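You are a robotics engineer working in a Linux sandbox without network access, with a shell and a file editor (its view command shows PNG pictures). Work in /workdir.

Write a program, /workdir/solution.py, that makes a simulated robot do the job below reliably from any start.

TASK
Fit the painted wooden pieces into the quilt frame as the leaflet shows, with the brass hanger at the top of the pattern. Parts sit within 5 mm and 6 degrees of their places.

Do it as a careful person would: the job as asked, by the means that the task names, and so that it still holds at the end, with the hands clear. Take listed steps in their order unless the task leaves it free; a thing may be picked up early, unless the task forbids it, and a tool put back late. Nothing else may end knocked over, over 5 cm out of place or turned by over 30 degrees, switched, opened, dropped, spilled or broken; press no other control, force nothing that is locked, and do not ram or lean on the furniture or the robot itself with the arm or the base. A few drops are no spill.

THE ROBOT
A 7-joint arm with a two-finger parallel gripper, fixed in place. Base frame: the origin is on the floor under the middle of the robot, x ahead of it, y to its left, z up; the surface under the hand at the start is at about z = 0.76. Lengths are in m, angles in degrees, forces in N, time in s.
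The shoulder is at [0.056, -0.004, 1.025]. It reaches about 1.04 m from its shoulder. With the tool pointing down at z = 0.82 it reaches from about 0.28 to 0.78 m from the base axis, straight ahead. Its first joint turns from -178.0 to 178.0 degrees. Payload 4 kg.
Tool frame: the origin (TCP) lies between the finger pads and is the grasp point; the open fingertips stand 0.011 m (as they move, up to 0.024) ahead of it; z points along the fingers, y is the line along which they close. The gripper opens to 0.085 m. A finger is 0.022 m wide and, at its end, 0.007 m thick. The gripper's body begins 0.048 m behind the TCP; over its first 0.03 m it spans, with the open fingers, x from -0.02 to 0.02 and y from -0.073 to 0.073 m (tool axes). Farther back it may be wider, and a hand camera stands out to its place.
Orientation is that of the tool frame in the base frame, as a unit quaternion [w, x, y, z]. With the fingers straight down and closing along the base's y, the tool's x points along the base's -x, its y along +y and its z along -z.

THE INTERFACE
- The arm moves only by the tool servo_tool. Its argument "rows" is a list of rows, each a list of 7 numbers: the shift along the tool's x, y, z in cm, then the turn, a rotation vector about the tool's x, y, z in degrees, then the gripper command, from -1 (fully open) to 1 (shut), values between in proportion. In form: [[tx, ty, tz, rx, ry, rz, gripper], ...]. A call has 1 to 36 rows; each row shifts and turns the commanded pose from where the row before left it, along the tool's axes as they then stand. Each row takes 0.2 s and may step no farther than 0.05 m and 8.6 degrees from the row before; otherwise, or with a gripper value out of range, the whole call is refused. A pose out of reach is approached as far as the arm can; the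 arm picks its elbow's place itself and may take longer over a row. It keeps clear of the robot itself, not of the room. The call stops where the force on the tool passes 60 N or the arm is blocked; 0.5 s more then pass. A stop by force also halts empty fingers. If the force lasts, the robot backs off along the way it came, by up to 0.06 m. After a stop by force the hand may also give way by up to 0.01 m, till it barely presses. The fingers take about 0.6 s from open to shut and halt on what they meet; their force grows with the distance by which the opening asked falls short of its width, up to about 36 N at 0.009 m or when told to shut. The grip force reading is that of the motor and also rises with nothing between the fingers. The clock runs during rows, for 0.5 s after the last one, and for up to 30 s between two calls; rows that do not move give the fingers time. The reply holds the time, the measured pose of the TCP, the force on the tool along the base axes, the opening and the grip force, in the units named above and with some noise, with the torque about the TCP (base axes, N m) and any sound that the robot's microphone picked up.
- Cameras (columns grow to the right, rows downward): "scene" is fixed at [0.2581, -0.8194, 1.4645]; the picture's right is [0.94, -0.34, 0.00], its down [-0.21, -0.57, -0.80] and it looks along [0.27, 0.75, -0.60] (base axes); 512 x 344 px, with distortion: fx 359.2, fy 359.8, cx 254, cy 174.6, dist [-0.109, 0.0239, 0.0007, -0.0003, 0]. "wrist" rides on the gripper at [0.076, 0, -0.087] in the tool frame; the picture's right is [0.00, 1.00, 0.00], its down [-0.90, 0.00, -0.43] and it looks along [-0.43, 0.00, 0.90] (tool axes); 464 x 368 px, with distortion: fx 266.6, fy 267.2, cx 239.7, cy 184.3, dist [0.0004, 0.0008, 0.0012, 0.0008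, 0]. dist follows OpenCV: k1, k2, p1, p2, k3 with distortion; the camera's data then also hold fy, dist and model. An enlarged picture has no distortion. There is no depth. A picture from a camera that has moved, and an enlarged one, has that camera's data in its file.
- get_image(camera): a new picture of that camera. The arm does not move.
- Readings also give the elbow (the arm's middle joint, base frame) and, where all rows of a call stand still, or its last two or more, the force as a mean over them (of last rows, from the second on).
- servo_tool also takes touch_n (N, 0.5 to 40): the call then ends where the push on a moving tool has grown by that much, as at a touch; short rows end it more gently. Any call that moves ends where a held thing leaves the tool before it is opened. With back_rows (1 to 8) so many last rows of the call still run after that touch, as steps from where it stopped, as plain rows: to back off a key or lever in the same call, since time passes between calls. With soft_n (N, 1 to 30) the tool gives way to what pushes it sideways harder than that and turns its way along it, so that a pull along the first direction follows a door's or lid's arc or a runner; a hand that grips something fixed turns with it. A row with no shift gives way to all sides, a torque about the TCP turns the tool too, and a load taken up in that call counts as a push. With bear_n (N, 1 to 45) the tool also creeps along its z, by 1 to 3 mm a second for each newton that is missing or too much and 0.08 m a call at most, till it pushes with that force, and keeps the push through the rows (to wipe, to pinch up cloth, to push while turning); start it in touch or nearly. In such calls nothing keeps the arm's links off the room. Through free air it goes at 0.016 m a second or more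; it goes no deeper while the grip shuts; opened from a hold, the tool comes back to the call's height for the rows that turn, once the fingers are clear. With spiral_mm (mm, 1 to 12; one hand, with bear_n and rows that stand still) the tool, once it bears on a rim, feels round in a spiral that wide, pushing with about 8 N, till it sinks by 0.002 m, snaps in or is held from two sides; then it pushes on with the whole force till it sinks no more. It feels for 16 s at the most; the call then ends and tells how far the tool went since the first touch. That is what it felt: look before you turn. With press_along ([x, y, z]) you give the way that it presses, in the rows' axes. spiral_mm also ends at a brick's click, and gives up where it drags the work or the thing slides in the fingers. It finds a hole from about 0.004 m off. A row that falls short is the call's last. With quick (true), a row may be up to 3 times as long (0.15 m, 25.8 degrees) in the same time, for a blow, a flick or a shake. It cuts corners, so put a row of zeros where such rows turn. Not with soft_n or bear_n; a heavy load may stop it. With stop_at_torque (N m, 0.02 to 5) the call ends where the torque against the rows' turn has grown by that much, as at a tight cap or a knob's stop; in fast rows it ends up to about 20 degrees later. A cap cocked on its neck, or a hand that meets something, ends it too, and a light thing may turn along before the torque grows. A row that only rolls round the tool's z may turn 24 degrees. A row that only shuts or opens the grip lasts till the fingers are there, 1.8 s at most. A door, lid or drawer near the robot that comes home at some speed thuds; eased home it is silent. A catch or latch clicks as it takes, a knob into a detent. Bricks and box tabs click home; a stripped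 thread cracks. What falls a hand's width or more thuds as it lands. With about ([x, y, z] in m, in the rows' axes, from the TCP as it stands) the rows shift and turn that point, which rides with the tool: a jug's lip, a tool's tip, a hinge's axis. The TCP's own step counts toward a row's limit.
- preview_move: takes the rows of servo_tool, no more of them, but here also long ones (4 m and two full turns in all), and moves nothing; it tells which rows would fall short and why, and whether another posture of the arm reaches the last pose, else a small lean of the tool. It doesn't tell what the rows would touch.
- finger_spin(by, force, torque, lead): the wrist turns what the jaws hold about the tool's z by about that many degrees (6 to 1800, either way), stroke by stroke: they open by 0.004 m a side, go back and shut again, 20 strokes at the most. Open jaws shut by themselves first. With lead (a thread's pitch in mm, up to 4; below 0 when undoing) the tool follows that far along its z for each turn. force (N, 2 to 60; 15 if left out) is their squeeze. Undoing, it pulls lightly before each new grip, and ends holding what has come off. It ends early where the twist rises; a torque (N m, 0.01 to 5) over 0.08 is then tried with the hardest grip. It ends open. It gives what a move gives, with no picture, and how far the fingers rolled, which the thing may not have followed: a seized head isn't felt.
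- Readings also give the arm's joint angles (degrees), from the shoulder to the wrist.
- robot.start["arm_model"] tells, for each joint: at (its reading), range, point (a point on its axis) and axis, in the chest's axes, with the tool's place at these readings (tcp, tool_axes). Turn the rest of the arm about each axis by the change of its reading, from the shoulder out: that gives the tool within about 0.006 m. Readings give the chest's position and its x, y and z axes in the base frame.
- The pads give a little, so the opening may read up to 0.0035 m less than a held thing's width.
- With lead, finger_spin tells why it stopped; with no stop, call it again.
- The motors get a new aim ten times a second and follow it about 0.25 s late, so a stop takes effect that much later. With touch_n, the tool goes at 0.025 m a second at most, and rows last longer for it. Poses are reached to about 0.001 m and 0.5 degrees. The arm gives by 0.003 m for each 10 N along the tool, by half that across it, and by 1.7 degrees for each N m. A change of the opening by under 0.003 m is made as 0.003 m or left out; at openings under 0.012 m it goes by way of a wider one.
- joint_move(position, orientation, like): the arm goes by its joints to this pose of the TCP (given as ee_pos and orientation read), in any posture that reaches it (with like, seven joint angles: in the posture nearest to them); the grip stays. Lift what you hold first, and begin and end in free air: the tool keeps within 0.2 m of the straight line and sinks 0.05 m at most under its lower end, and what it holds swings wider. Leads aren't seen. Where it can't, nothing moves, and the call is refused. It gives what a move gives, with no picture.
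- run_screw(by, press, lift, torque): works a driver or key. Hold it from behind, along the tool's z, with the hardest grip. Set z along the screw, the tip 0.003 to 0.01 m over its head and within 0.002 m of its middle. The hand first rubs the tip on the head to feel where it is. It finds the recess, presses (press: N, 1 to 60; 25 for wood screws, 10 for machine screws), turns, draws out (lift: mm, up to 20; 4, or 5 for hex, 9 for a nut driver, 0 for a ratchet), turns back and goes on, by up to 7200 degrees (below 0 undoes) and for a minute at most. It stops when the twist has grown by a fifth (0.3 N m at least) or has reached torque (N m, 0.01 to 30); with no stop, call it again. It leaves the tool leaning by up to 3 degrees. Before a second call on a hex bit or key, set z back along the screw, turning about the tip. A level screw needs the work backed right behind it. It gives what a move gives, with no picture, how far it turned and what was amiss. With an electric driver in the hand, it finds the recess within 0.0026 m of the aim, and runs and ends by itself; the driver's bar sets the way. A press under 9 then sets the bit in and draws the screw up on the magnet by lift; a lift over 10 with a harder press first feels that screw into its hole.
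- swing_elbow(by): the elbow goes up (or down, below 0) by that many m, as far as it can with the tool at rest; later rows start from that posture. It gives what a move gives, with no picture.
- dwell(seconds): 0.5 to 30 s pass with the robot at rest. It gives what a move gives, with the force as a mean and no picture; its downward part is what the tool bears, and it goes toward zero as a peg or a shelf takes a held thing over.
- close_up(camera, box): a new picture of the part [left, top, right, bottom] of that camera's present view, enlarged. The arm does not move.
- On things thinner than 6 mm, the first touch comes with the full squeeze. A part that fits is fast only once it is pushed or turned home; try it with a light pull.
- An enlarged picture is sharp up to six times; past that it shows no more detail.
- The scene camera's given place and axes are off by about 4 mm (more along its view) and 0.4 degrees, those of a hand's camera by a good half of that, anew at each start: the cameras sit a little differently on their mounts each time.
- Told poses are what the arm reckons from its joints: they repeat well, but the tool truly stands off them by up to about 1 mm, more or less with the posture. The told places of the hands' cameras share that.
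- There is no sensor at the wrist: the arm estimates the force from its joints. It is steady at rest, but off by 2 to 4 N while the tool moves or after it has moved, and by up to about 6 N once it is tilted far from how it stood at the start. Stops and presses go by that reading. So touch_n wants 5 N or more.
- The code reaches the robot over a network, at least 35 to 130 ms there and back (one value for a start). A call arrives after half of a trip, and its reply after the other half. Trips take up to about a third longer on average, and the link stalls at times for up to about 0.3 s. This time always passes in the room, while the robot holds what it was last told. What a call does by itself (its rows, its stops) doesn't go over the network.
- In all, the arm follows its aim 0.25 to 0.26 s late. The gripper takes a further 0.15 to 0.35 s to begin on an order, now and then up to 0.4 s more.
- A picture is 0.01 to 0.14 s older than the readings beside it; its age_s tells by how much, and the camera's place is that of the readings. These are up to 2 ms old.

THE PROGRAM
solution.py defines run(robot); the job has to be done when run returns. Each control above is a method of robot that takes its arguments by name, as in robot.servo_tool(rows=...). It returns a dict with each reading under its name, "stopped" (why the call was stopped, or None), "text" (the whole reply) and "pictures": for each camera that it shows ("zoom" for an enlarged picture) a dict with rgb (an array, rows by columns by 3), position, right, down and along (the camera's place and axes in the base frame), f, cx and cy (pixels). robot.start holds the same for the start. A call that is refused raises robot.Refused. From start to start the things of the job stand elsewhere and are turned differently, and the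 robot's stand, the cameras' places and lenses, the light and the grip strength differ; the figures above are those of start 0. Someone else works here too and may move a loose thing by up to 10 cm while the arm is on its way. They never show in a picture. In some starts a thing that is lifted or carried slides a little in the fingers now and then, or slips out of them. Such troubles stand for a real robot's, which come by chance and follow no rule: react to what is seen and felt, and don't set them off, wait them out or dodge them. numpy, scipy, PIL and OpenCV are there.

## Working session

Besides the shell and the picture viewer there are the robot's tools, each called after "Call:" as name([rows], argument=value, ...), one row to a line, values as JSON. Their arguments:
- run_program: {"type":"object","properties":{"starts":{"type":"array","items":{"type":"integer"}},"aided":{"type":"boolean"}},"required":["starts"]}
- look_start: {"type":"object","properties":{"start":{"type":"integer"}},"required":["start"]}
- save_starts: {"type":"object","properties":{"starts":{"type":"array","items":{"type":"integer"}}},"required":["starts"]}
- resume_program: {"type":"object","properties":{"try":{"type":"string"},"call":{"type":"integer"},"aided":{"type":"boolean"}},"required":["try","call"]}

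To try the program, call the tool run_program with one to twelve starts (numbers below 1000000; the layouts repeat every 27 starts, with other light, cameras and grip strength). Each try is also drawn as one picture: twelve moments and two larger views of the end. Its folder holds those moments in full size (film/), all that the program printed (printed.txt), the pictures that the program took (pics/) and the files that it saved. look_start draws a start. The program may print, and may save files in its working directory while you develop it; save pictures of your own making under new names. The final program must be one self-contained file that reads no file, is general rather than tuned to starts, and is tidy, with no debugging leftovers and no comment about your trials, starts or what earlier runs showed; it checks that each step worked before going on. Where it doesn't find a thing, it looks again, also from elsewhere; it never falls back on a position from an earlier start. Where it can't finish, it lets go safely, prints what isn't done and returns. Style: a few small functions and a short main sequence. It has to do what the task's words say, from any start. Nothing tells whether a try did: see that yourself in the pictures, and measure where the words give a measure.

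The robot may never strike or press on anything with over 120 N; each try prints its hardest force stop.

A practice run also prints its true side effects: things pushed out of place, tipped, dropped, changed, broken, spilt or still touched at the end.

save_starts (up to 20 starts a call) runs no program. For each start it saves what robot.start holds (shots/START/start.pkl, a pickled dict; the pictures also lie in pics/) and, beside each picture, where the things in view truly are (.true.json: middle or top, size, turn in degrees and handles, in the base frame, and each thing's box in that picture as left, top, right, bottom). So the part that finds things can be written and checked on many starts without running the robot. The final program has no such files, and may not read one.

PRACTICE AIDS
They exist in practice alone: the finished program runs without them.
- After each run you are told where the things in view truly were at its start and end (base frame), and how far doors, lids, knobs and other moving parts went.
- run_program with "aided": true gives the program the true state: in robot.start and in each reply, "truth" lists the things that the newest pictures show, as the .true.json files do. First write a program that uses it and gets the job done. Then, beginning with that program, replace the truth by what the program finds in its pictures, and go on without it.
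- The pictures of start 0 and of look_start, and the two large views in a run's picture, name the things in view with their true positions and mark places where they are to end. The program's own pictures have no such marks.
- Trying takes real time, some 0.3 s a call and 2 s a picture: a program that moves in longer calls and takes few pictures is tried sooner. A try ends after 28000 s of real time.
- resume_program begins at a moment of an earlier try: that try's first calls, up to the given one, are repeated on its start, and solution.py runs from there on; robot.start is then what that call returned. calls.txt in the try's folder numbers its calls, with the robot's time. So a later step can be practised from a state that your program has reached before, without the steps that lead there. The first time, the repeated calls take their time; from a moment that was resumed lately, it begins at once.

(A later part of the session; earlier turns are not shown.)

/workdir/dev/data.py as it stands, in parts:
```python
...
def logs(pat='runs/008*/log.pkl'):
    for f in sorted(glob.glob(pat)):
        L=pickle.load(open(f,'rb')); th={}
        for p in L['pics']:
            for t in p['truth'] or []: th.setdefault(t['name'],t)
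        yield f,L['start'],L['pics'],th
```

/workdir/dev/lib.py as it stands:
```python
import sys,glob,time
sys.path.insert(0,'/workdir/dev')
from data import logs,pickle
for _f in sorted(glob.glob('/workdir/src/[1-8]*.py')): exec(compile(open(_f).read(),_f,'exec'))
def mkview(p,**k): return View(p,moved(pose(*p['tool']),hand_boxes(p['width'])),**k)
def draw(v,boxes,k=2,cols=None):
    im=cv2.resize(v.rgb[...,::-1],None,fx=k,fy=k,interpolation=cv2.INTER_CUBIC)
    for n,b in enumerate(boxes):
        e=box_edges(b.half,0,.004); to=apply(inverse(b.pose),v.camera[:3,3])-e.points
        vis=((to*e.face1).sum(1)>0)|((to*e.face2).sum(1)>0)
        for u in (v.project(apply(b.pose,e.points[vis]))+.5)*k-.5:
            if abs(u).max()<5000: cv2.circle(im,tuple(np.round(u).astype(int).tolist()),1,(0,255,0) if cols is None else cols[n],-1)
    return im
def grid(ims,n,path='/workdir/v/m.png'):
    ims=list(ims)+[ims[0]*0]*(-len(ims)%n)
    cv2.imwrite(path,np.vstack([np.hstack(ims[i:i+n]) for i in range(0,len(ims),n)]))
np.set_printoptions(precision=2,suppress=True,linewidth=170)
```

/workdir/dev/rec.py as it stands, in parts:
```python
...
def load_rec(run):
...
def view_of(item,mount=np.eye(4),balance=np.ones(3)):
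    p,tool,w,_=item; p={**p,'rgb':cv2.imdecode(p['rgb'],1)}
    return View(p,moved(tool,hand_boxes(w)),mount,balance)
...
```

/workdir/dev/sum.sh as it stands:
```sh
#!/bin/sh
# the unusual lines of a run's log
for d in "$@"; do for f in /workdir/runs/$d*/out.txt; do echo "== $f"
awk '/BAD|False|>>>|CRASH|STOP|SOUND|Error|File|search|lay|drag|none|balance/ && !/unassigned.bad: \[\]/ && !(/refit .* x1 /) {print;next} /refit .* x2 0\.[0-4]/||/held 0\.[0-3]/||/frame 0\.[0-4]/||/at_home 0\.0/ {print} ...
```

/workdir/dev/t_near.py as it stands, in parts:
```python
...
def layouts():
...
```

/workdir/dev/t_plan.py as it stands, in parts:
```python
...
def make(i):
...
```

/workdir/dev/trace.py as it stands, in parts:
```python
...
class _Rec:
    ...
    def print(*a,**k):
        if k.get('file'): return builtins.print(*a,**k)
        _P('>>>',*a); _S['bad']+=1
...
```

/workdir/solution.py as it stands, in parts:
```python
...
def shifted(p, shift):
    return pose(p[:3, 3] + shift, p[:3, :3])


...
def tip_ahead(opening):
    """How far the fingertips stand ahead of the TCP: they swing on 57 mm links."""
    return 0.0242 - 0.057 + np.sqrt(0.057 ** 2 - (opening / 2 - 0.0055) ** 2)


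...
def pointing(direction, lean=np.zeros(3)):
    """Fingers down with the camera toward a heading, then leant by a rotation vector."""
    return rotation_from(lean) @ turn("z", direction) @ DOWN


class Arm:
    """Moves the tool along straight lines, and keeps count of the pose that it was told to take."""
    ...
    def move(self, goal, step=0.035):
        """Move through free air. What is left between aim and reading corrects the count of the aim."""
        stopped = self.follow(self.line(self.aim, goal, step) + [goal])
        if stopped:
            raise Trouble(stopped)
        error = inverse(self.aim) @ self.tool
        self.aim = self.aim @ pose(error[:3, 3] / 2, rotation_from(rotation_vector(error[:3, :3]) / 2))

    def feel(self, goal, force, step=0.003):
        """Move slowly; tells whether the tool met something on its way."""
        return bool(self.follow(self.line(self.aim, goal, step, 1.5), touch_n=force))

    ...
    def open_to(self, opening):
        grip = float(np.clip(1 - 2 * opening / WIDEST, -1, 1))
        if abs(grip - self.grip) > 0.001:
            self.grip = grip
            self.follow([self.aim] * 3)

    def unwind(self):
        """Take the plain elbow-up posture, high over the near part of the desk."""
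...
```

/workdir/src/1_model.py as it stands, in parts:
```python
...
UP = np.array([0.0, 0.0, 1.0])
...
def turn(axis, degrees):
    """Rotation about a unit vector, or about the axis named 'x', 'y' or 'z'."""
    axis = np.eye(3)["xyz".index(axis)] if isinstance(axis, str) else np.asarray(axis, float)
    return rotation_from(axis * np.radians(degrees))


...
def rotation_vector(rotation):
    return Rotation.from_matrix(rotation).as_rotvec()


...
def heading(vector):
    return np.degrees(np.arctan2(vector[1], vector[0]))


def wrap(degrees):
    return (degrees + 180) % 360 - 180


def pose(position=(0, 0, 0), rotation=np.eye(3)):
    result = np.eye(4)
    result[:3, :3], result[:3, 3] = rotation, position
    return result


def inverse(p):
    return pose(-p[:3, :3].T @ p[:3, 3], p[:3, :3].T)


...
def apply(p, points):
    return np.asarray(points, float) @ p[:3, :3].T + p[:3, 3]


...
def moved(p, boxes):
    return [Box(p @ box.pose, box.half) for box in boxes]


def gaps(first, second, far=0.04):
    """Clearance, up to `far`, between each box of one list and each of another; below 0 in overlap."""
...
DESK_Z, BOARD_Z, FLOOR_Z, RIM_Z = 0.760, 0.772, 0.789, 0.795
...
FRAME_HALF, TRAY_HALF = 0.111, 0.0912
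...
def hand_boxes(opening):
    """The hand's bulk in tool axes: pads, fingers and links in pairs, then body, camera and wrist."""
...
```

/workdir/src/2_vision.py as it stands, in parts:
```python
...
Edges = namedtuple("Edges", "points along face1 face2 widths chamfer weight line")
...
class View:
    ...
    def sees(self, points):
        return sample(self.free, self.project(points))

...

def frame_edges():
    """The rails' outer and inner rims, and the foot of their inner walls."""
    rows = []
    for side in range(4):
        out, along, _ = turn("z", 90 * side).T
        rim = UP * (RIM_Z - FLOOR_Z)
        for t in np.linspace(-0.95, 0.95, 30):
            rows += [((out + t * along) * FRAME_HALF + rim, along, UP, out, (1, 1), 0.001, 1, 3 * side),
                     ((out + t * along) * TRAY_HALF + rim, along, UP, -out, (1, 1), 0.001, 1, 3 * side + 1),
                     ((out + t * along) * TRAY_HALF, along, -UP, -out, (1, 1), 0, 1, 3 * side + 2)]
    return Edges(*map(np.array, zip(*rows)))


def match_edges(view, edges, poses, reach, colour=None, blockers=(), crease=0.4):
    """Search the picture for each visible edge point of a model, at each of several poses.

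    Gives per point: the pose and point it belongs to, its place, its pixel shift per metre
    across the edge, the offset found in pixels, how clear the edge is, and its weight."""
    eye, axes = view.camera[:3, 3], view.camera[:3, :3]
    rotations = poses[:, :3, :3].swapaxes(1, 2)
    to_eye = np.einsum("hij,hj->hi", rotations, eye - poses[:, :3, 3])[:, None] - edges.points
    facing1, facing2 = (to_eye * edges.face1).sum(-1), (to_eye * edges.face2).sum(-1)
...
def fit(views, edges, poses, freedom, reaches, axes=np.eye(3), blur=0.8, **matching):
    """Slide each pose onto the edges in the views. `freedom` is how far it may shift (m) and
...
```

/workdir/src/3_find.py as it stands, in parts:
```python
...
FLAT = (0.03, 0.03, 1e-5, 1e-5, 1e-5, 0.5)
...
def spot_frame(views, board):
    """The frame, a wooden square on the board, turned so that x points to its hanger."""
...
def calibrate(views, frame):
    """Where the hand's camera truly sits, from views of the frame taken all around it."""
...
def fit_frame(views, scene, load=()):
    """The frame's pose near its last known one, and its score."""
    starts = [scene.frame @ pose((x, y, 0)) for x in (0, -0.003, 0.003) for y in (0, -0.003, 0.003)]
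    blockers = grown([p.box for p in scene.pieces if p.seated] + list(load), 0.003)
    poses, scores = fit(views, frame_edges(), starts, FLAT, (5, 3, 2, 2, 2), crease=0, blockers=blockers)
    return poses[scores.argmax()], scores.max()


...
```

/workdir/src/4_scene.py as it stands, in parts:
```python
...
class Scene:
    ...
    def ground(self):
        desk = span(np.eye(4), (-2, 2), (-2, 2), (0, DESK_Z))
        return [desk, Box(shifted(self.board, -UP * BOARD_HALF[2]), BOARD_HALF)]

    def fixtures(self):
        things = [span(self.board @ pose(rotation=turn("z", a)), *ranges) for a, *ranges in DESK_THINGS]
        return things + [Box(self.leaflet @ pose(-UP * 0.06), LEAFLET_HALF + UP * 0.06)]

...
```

View /workdir/v/m.png

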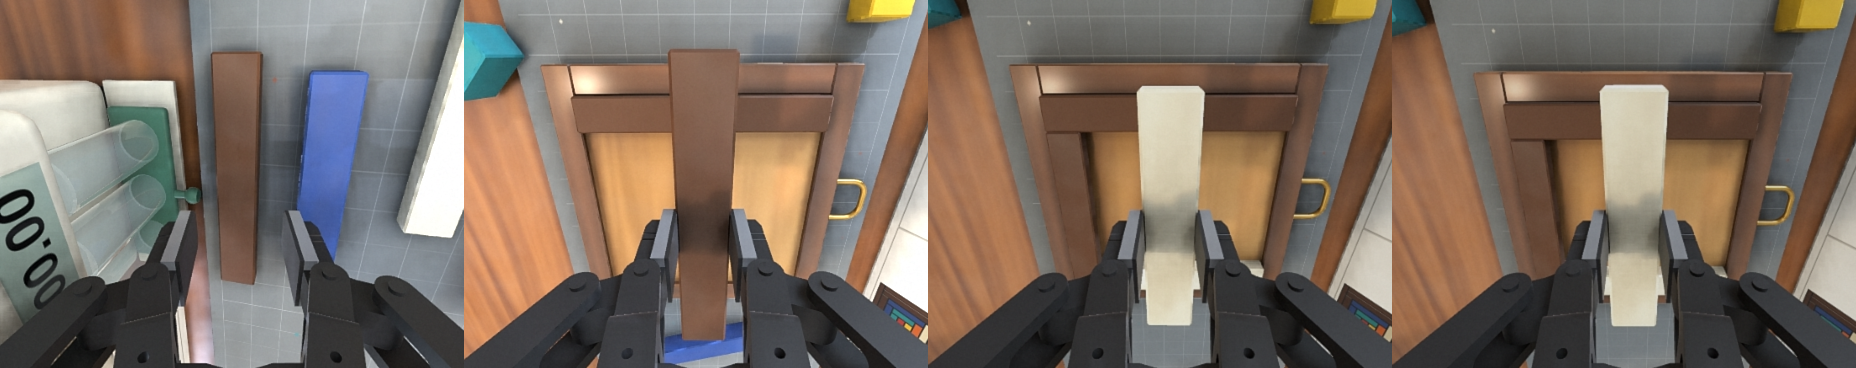

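```bash
cd /workdir && python3 - <<'E'
p='src/2_vision.py'; s=open(p).read()
old=s[s.index('def frame_edges('):s.index('def match_edges(')]
new='''def frame_edges():
    """Rim and foot of the frame's outer and inner walls."""
    rows = []
    for side in range(4):
        out, along, _ = turn("z", 90 * side).T
        rim, foot = UP * (RIM_Z - FLOOR_Z), UP * (BOARD_Z - FLOOR_Z)
        for t in np.linspace(-0.95, 0.95, 30):
            outer, inner = (out + t * along) * FRAME_HALF, (out + t * along) * TRAY_HALF
            rows += [(outer + rim, along, UP, out, (1, 1), 0.001, 1, 3 * side),
                     (outer + foot, along, -UP, out, (1, RIM_Z - BOARD_Z), 0, 1, 3 * side),
                     (inner + rim, along, UP, -out, (1, 1), 0.001, 1, 3 * side + 1),
                     (inner, along, -UP, -out, (1, 1), 0, 1, 3 * side + 2)]
    return Edges(*map(np.array, zip(*rows)))


'''
s=s.replace(old,new); open(p,'w').write(s)
p='src/3_find.py'; s=open(p).read()
s=s.replace("poses, scores = fit(views, frame_edges(), starts, FLAT, (5, 3, 2, 2, 2), crease=0, blockers=blockers)","poses, scores = fit(views, frame_edges(), starts, np.array(FLAT) / 15, (5, 3, 2, 2, 2), crease=0, blockers=blockers)")
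open(p,'w').write(s)
E
cat > /tmp/a.py <<'E'
import sys; sys.path.insert(0,'/workdir/dev')
from rec import *
from t_plan import make
for run,L,I,n in (('016_start1',1,(42,57,174,181,188),(0,1,1,1,1)),('016_start8',8,(41,95,110,180,215,263),(0,1,2,3,3,3))):
    start,rec,P=load_rec(run); arm,sc=make(L); K=list(P); V=[view_of(P[i]) for i in K[8:11]]
    sc.frame=spot_frame([view_of(P[i]) for i in K[:8]],sc.board)[0]; mount=calibrate(V,sc.frame); print(mount[:3,3]*1e3,np.degrees(rotation_vector(mount[:3,:3])))
    sc.frame=fit_frame([view_of(P[i],mount) for i in K[8:11]],sc)[0]; print(apply(sc.frame,[.017,0,0])[:2]-P[K[10]][3]['quilt frame']['centre'][:2])
    for i,k in zip(I,n):
        for j,p in enumerate(sc.pieces): p.seated=j<k; p.pose=sc.frame@p.place
        f,s=fit_frame([view_of(P[i],mount)],sc); print(i,round(s,2),(inverse(sc.frame)@f)[:2,3]*1e3)
start,rec,P=load_rec('016_start1'); arm,sc=make(1)
for i in (67,68,80,81,82,144,145,146,147):
    n,k,q=rec[i-1]
    if 'ee_pos' not in q: continue
    w,x,y,z=q['orientation']; T=pose(q['ee_pos'],Rotation.from_quat([x,y,z,w]).as_matrix())
    G=gaps(moved(T,hand_boxes(q['gripper_width'])),[sc.pieces[1].box,sc.pieces[4].box,sc.ground()[1]]+sc.fixtures()[:5])
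    print(i,n,len(k.get('rows',[])),T[:3,3]*1e3,q['gripper_width'],q['force'],G.min(0)*1e3,G.argmin(0))
print(rec[67][2]['text'][:700])
E
python3 /tmp/a.py
```

```text
[0.62 0.7  0.01] [-0.    0.02  0.  ]
[ 0. -0.]
42 0.47 [-0.7  -1.03]
57 0.82 [-0.46 -0.43]
174 0.41 [-0.08 -0.51]
181 0.44 [-0.15  0.65]
188 0.38 [-0.24  0.35]
[ 0.06 -0.06 -0.82] [0.07 0.02 0.  ]
[-0. -0.]
41 0.37 [ 0.48 -0.45]
95 0.33 [0.66 0.52]
110 0.73 [0.48 0.19]
180 0.41 [0.64 1.1 ]
215 0.42 [0.75 0.63]
263 0.4 [0.61 0.7 ]
67 servo_tool 2 [732.  -37.  832.1] 0.0419 [-0.8, 0.3, 0.6] [22.88 11.66 32.66 40.   37.14 20.41 40.   24.67] [0 0 0 0 1 5 0 8]
68 servo_tool 7 [736.1 -36.2 818.6] 0.0419 [0.3, 0.3, 0.5] [10.79  3.49 18.97 31.4  23.31 12.84 37.83 21.15] [0 2 0 1 1 7 8 8]
80 servo_tool 2 [732.8 -37.2 832.8] 0.0416 [0.4, -0.1, 0.7] [23.32 12.9  33.31 40.   37.67 19.7  40.   23.88] [0 0 0 0 1 5 0 8]
81 servo_tool 7 [736.5 -36.9 815.4] 0.0416 [-0.8, 1.0, 0.3] [10.38  3.26 15.89 27.91 19.9  12.25 35.39 20.39] [0 2 0 1 1 7 8 8]
82 servo_tool 10 [726.7 -37.4 859.2] 0.0416 [0.6, 1.0, 0.8] [40.   38.75 40.   40.   40.   33.09 40.   30.  ] [0 0 0 0 0 5 0 8]
144 servo_tool 2 [732.  -37.3 832.6] 0.0413 [0.6, 0.3, 0.3] [23.28 13.3  33.16 40.   37.51 20.65 40.   24.63] [0 0 0 0 1 5 0 8]
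145 servo_tool 7 [737.7 -37.2 802.6] 0.0413 [-3.3, 1.6, 1.9] [ 5.59  1.94  2.78 19.57  7.39 11.7  38.09 20.03] [1 2 0 3 1 7 8 8]
146 servo_tool 3 [738.7 -37.5 802.2] 0.0264 [-1.9, 1.9, 0.3] [-0.96 10.29  2.56 17.94  7.91 14.29 35.52 20.52] [1 2 0 3 1 8 8 8]
147 servo_tool 5 [738.2 -37.4 813.7] 0.0264 [-2.1, 0.5, -0.3] [ 1.84 12.25 14.11 24.59 16.51 15.17 35.68 20.68] [0 2 0 1 1 7 8 8]
time_s: 108.9
ee_pos: [0.7361, -0.0362, 0.8186]
orientation: [0.076, -0.703, 0.704, -0.076]
force: [0.3, 0.3, 0.5]
torque: [-0.08, 0.06, -0.01]
gripper_width: 0.0419
gripper_force: 0.1
joint angles: [6.1, 54.1, 20.4, 66.8, -22.8, 50.3, -72.5]
elbow: [0.4011, 0.0299, 1.2689]
joints allow a turn about the tool's z of: [120.0, -290.0]
chest position: [0.0001, -0.0002, 1.0248]
chest axes: [[1.0, 0.0, 0.0], [0.0, 1.0, 0.0], [0.0, 0.0, 1.0]]
stopped in row 6: the force on the tool changed by as much as was asked; the commanded pose now lies on the row's line, as far along as the tool got
```

```bash
cd /workdir && cat src/*.py > solution.py && cat >> solution.py <<'E'

def run(robot):
    arm=Arm(robot); arm.unwind()
    B=pose([.601,-.004,BOARD_Z],turn('z',-5)); out=[]
    arm.open_to(.042); w=arm.opening
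    R=pointing(85)
    for d in (4,9,11,13,15,17,19,22):
        T=pose(apply(B,[-.15-d/1e3-w/2,0,0])*[1,1,0]+UP*(BOARD_Z+tip_ahead(w)),R)
        arm.move(shifted(T,UP*.03)); arm.move(shifted(T,UP*.005))
        s=arm.feel(shifted(T,-UP*.016),7,.001)
        e=(arm.tool-T)[:3,3]*1e3
        out.append(f"d{d}: z{e[2]:.1f} x{e[0]:.1f} {int(s)}")
        arm.move(shifted(arm.aim,UP*.02))
    print(w,out)
E
```

```text
(no output)
```

Call:
run_program(starts=[0], aided=true)

```text
start 0: the program ran to its end; ended at 67 s after 34 calls; force stops 0; side effects: none; picture: runs/017_start0/film.png
truly, at the start (base frame, m): red center block middle [0.694, -0.437, 0.773], turned -9.0 degrees; short yellow strip middle [0.734, 0.306, 0.787], turned -5.0 degrees; long yellow strip middle [0.557, -0.154, 0.787], turned 143.0 degrees; short teal strip middle [0.444, 0.404, 0.775], turned -76.0 degrees; long teal strip middle [0.643, -0.328, 0.787], turned -90.0 degrees; short orange strip middle [0.48, -0.168, 0.782], turned -95.0 degrees; long orange strip middle [0.454, -0.375, 0.782], turned -131.0 degrees; short blue strip middle [0.398, -0.245, 0.773], turned 83.0 degrees; long blue strip middle [0.652, -0.207, 0.782], turned -95.0 degrees; short cream strip middle [0.589, -0.259, 0.779], turned -95.0 degrees; long cream strip middle [0.674, 0.362, 0.779], turned -5.0 degrees; short brown strip middle [0.705, -0.222, 0.779], turned -95.0 degrees; long brown strip middle [0.594, 0.318, 0.779], turned -5.0 degrees; grey project board middle [0.601, -0.004, 0.766], turned -95.0 degrees; quilt frame middle [0.624, 0.165, 0.783], turned -95.0 degrees
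truly, at the end (base frame, m): red center block middle [0.694, -0.437, 0.773], turned -9.0 degrees; short yellow strip middle [0.734, 0.306, 0.787], turned -5.0 degrees; long yellow strip middle [0.557, -0.154, 0.787], turned 143.0 degrees; long teal strip middle [0.644, -0.328, 0.787], turned -90.0 degrees; short orange strip middle [0.481, -0.168, 0.782], turned -95.0 degrees; long orange strip middle [0.454, -0.375, 0.782], turned -131.0 degrees; short blue strip middle [0.398, -0.245, 0.773], turned 83.0 degrees; long blue strip middle [0.652, -0.207, 0.782], turned -95.0 degrees; short cream strip middle [0.589, -0.259, 0.779], turned -95.0 degrees; long cream strip middle [0.673, 0.362, 0.779], turned -5.0 degrees; short brown strip middle [0.705, -0.222, 0.779], turned -95.0 degrees; long brown strip middle [0.594, 0.318, 0.779], turned -5.0 degrees; grey project board middle [0.601, -0.004, 0.766], turned -95.0 degrees; quilt frame middle [0.624, 0.165, 0.783], turned -95.0 degrees; coin tube rack middle [0.773, -0.214, 0.804], slid to -0.0 (shut 0.0, open 0.04)
truly, parts that move: coin tube rack slides from 0 (shut) to 40 (open) mm: -0 at the start, -0 to -0 on the way, -0 at the end
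0.0416 ['d4: z0.3 x-0.3 1', 'd9: z-5.6 x0.3 1', 'd11: z-5.7 x0.1 1', 'd13: z-11.8 x-0.2 1', 'd15: z-11.9 x0.8 1', 'd17: z-11.7 x-0.0 1', 'd19: z-11.8 x0.3 1', 'd22: z-11.8 x0.1 1']
```

```bash
cd /workdir
cat > /tmp/a.py <<'E'
import sys; sys.path.insert(0,'/workdir/dev')
from rec import *
from t_plan import make,layouts
for L in (5,20,23,13,17):
    B,th=layouts()[L]; t=th['red center block']; print(L,'red',apply(inverse(B),t['centre'])*1e3,round(wrap(t['yaw']-heading(B[:,0]))),t['tilt'],'r',np.hypot(t['centre'][0]-.06,t['centre'][1]).round(3),'shoulder in B',apply(inverse(B),[.06,0,0])[:2])
for n,t in layouts()[20][1].items():
    if 'strip' not in n: print(n,apply(inverse(layouts()[20][0]),t['centre'])*1e3,t['size'],t['yaw'],t.get('foot_top_z'))
D={f[18:-8]:(s,L,th) for f,s,L,th in logs('/workdir/runs/008*/log.pkl')}
ims=[]
for k in (20,23):
    s,L,th=D[f'start{k}']; arm,sc=make(k); c=sc.pieces[-1].pose[:3,3]
    V=[mkview(p) for p in L]; V=sorted([v for v in V if v.sees(c[None])[0]>.5],key=lambda v:np.linalg.norm(v.camera[:3,3]-c))[:2]
    for v in V: ims.append(draw(v,sc.fixtures()[:8],2))
grid(ims,2)
E
python3 /tmp/a.py
```

```text
5 red [ 201.36 -379.2     1.  ] 103 90 r 0.861 shoulder in B [-0.58 -0.02]
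20 red [ 190.59 -403.15    1.  ] -15 90 r 0.808 shoulder in B [-0.54 -0.06]
23 red [ 197.42 -360.63    1.  ] -106 90 r 0.847 shoulder in B [-0.57 -0.  ]
13 red [ 186.09 -404.81    1.  ] -95 90 r 0.799 shoulder in B [-0.55 -0.1 ]
17 red [ 183.66 -369.83    1.  ] 5 90 r 0.807 shoulder in B [-0.55 -0.04]
red center block [ 190.59 -403.15    1.  ] [0.026, 0.026, 0.04] -10.0 [0.76, 0.786]
grey project board [ 0.  0. -6.] [0.77, 0.3, 0.012] -85.0 [0.76, 0.772]
quilt frame [  8.84 169.88  11.  ] [0.222, 0.256, 0.023] -85.0 [0.772, 0.795]Traceback (most recent call last):
  File "/tmp/a.py", line 7, in <module>
    if 'strip' not in n: print(n,apply(inverse(layouts()[20][0]),t['centre'])*1e3,t['size'],t['yaw'],t.get('foot_top_z'))
                                                                                  ~^^^^^^^^
KeyError: 'size'
```

View /workdir/v/m.png

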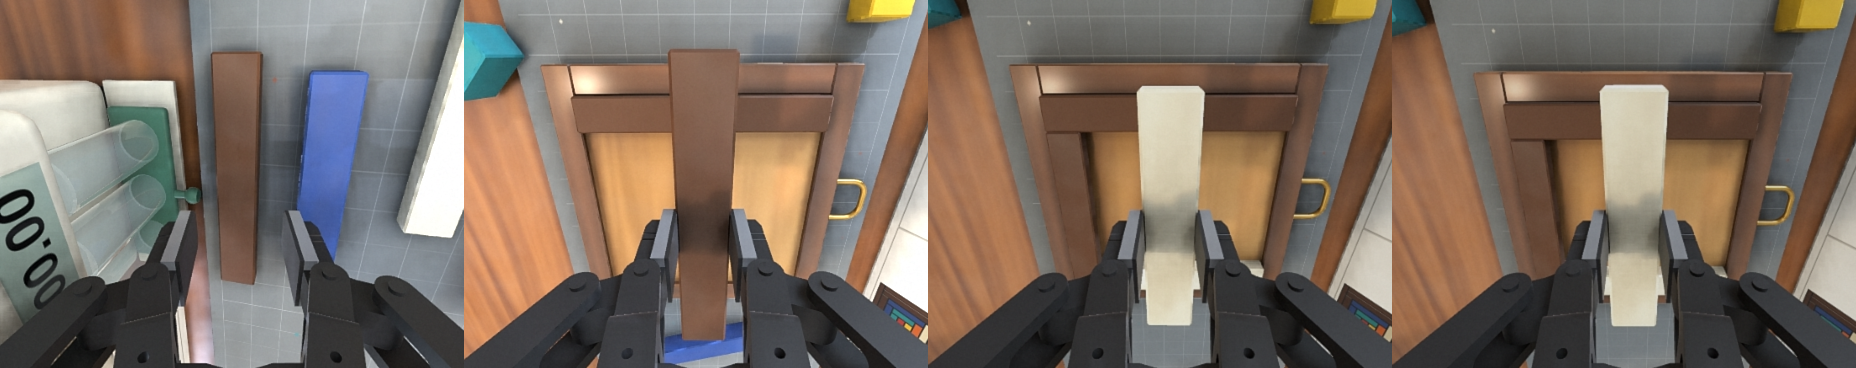

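```bash
cd /workdir && ls && cat build.sh && wc -l src/*.py dev/*.py
```

```text
__pycache__
build.sh
dev
pics
runs
shots
solution.py
src
start0
truth.py
v
#!/bin/sh
cd /workdir
cat src/*.py > solution.py
[ "$1" = dev ] && cat dev/trace.py >> solution.py
python3 -m py_compile solution.py && wc -l solution.py
  201 src/1_model.py
  198 src/2_vision.py
  257 src/3_find.py
   80 src/4_scene.py
  135 src/5_arm.py
  230 src/6_plan.py
  283 src/7_act.py
   53 src/8_main.py
   31 dev/b0.py
    9 dev/data.py
   26 dev/exp.py
   17 dev/lib.py
   29 dev/mini.py
   33 dev/rec.py
    7 dev/t_board.py
   29 dev/t_find.py
   22 dev/t_frame.py
   16 dev/t_gap.py
   28 dev/t_near.py
   29 dev/t_obst.py
   16 dev/t_obst2.py
   13 dev/t_obst3.py
   39 dev/t_plan.py
   12 dev/t_why.py
   82 dev/trace.py
 1875 total
```

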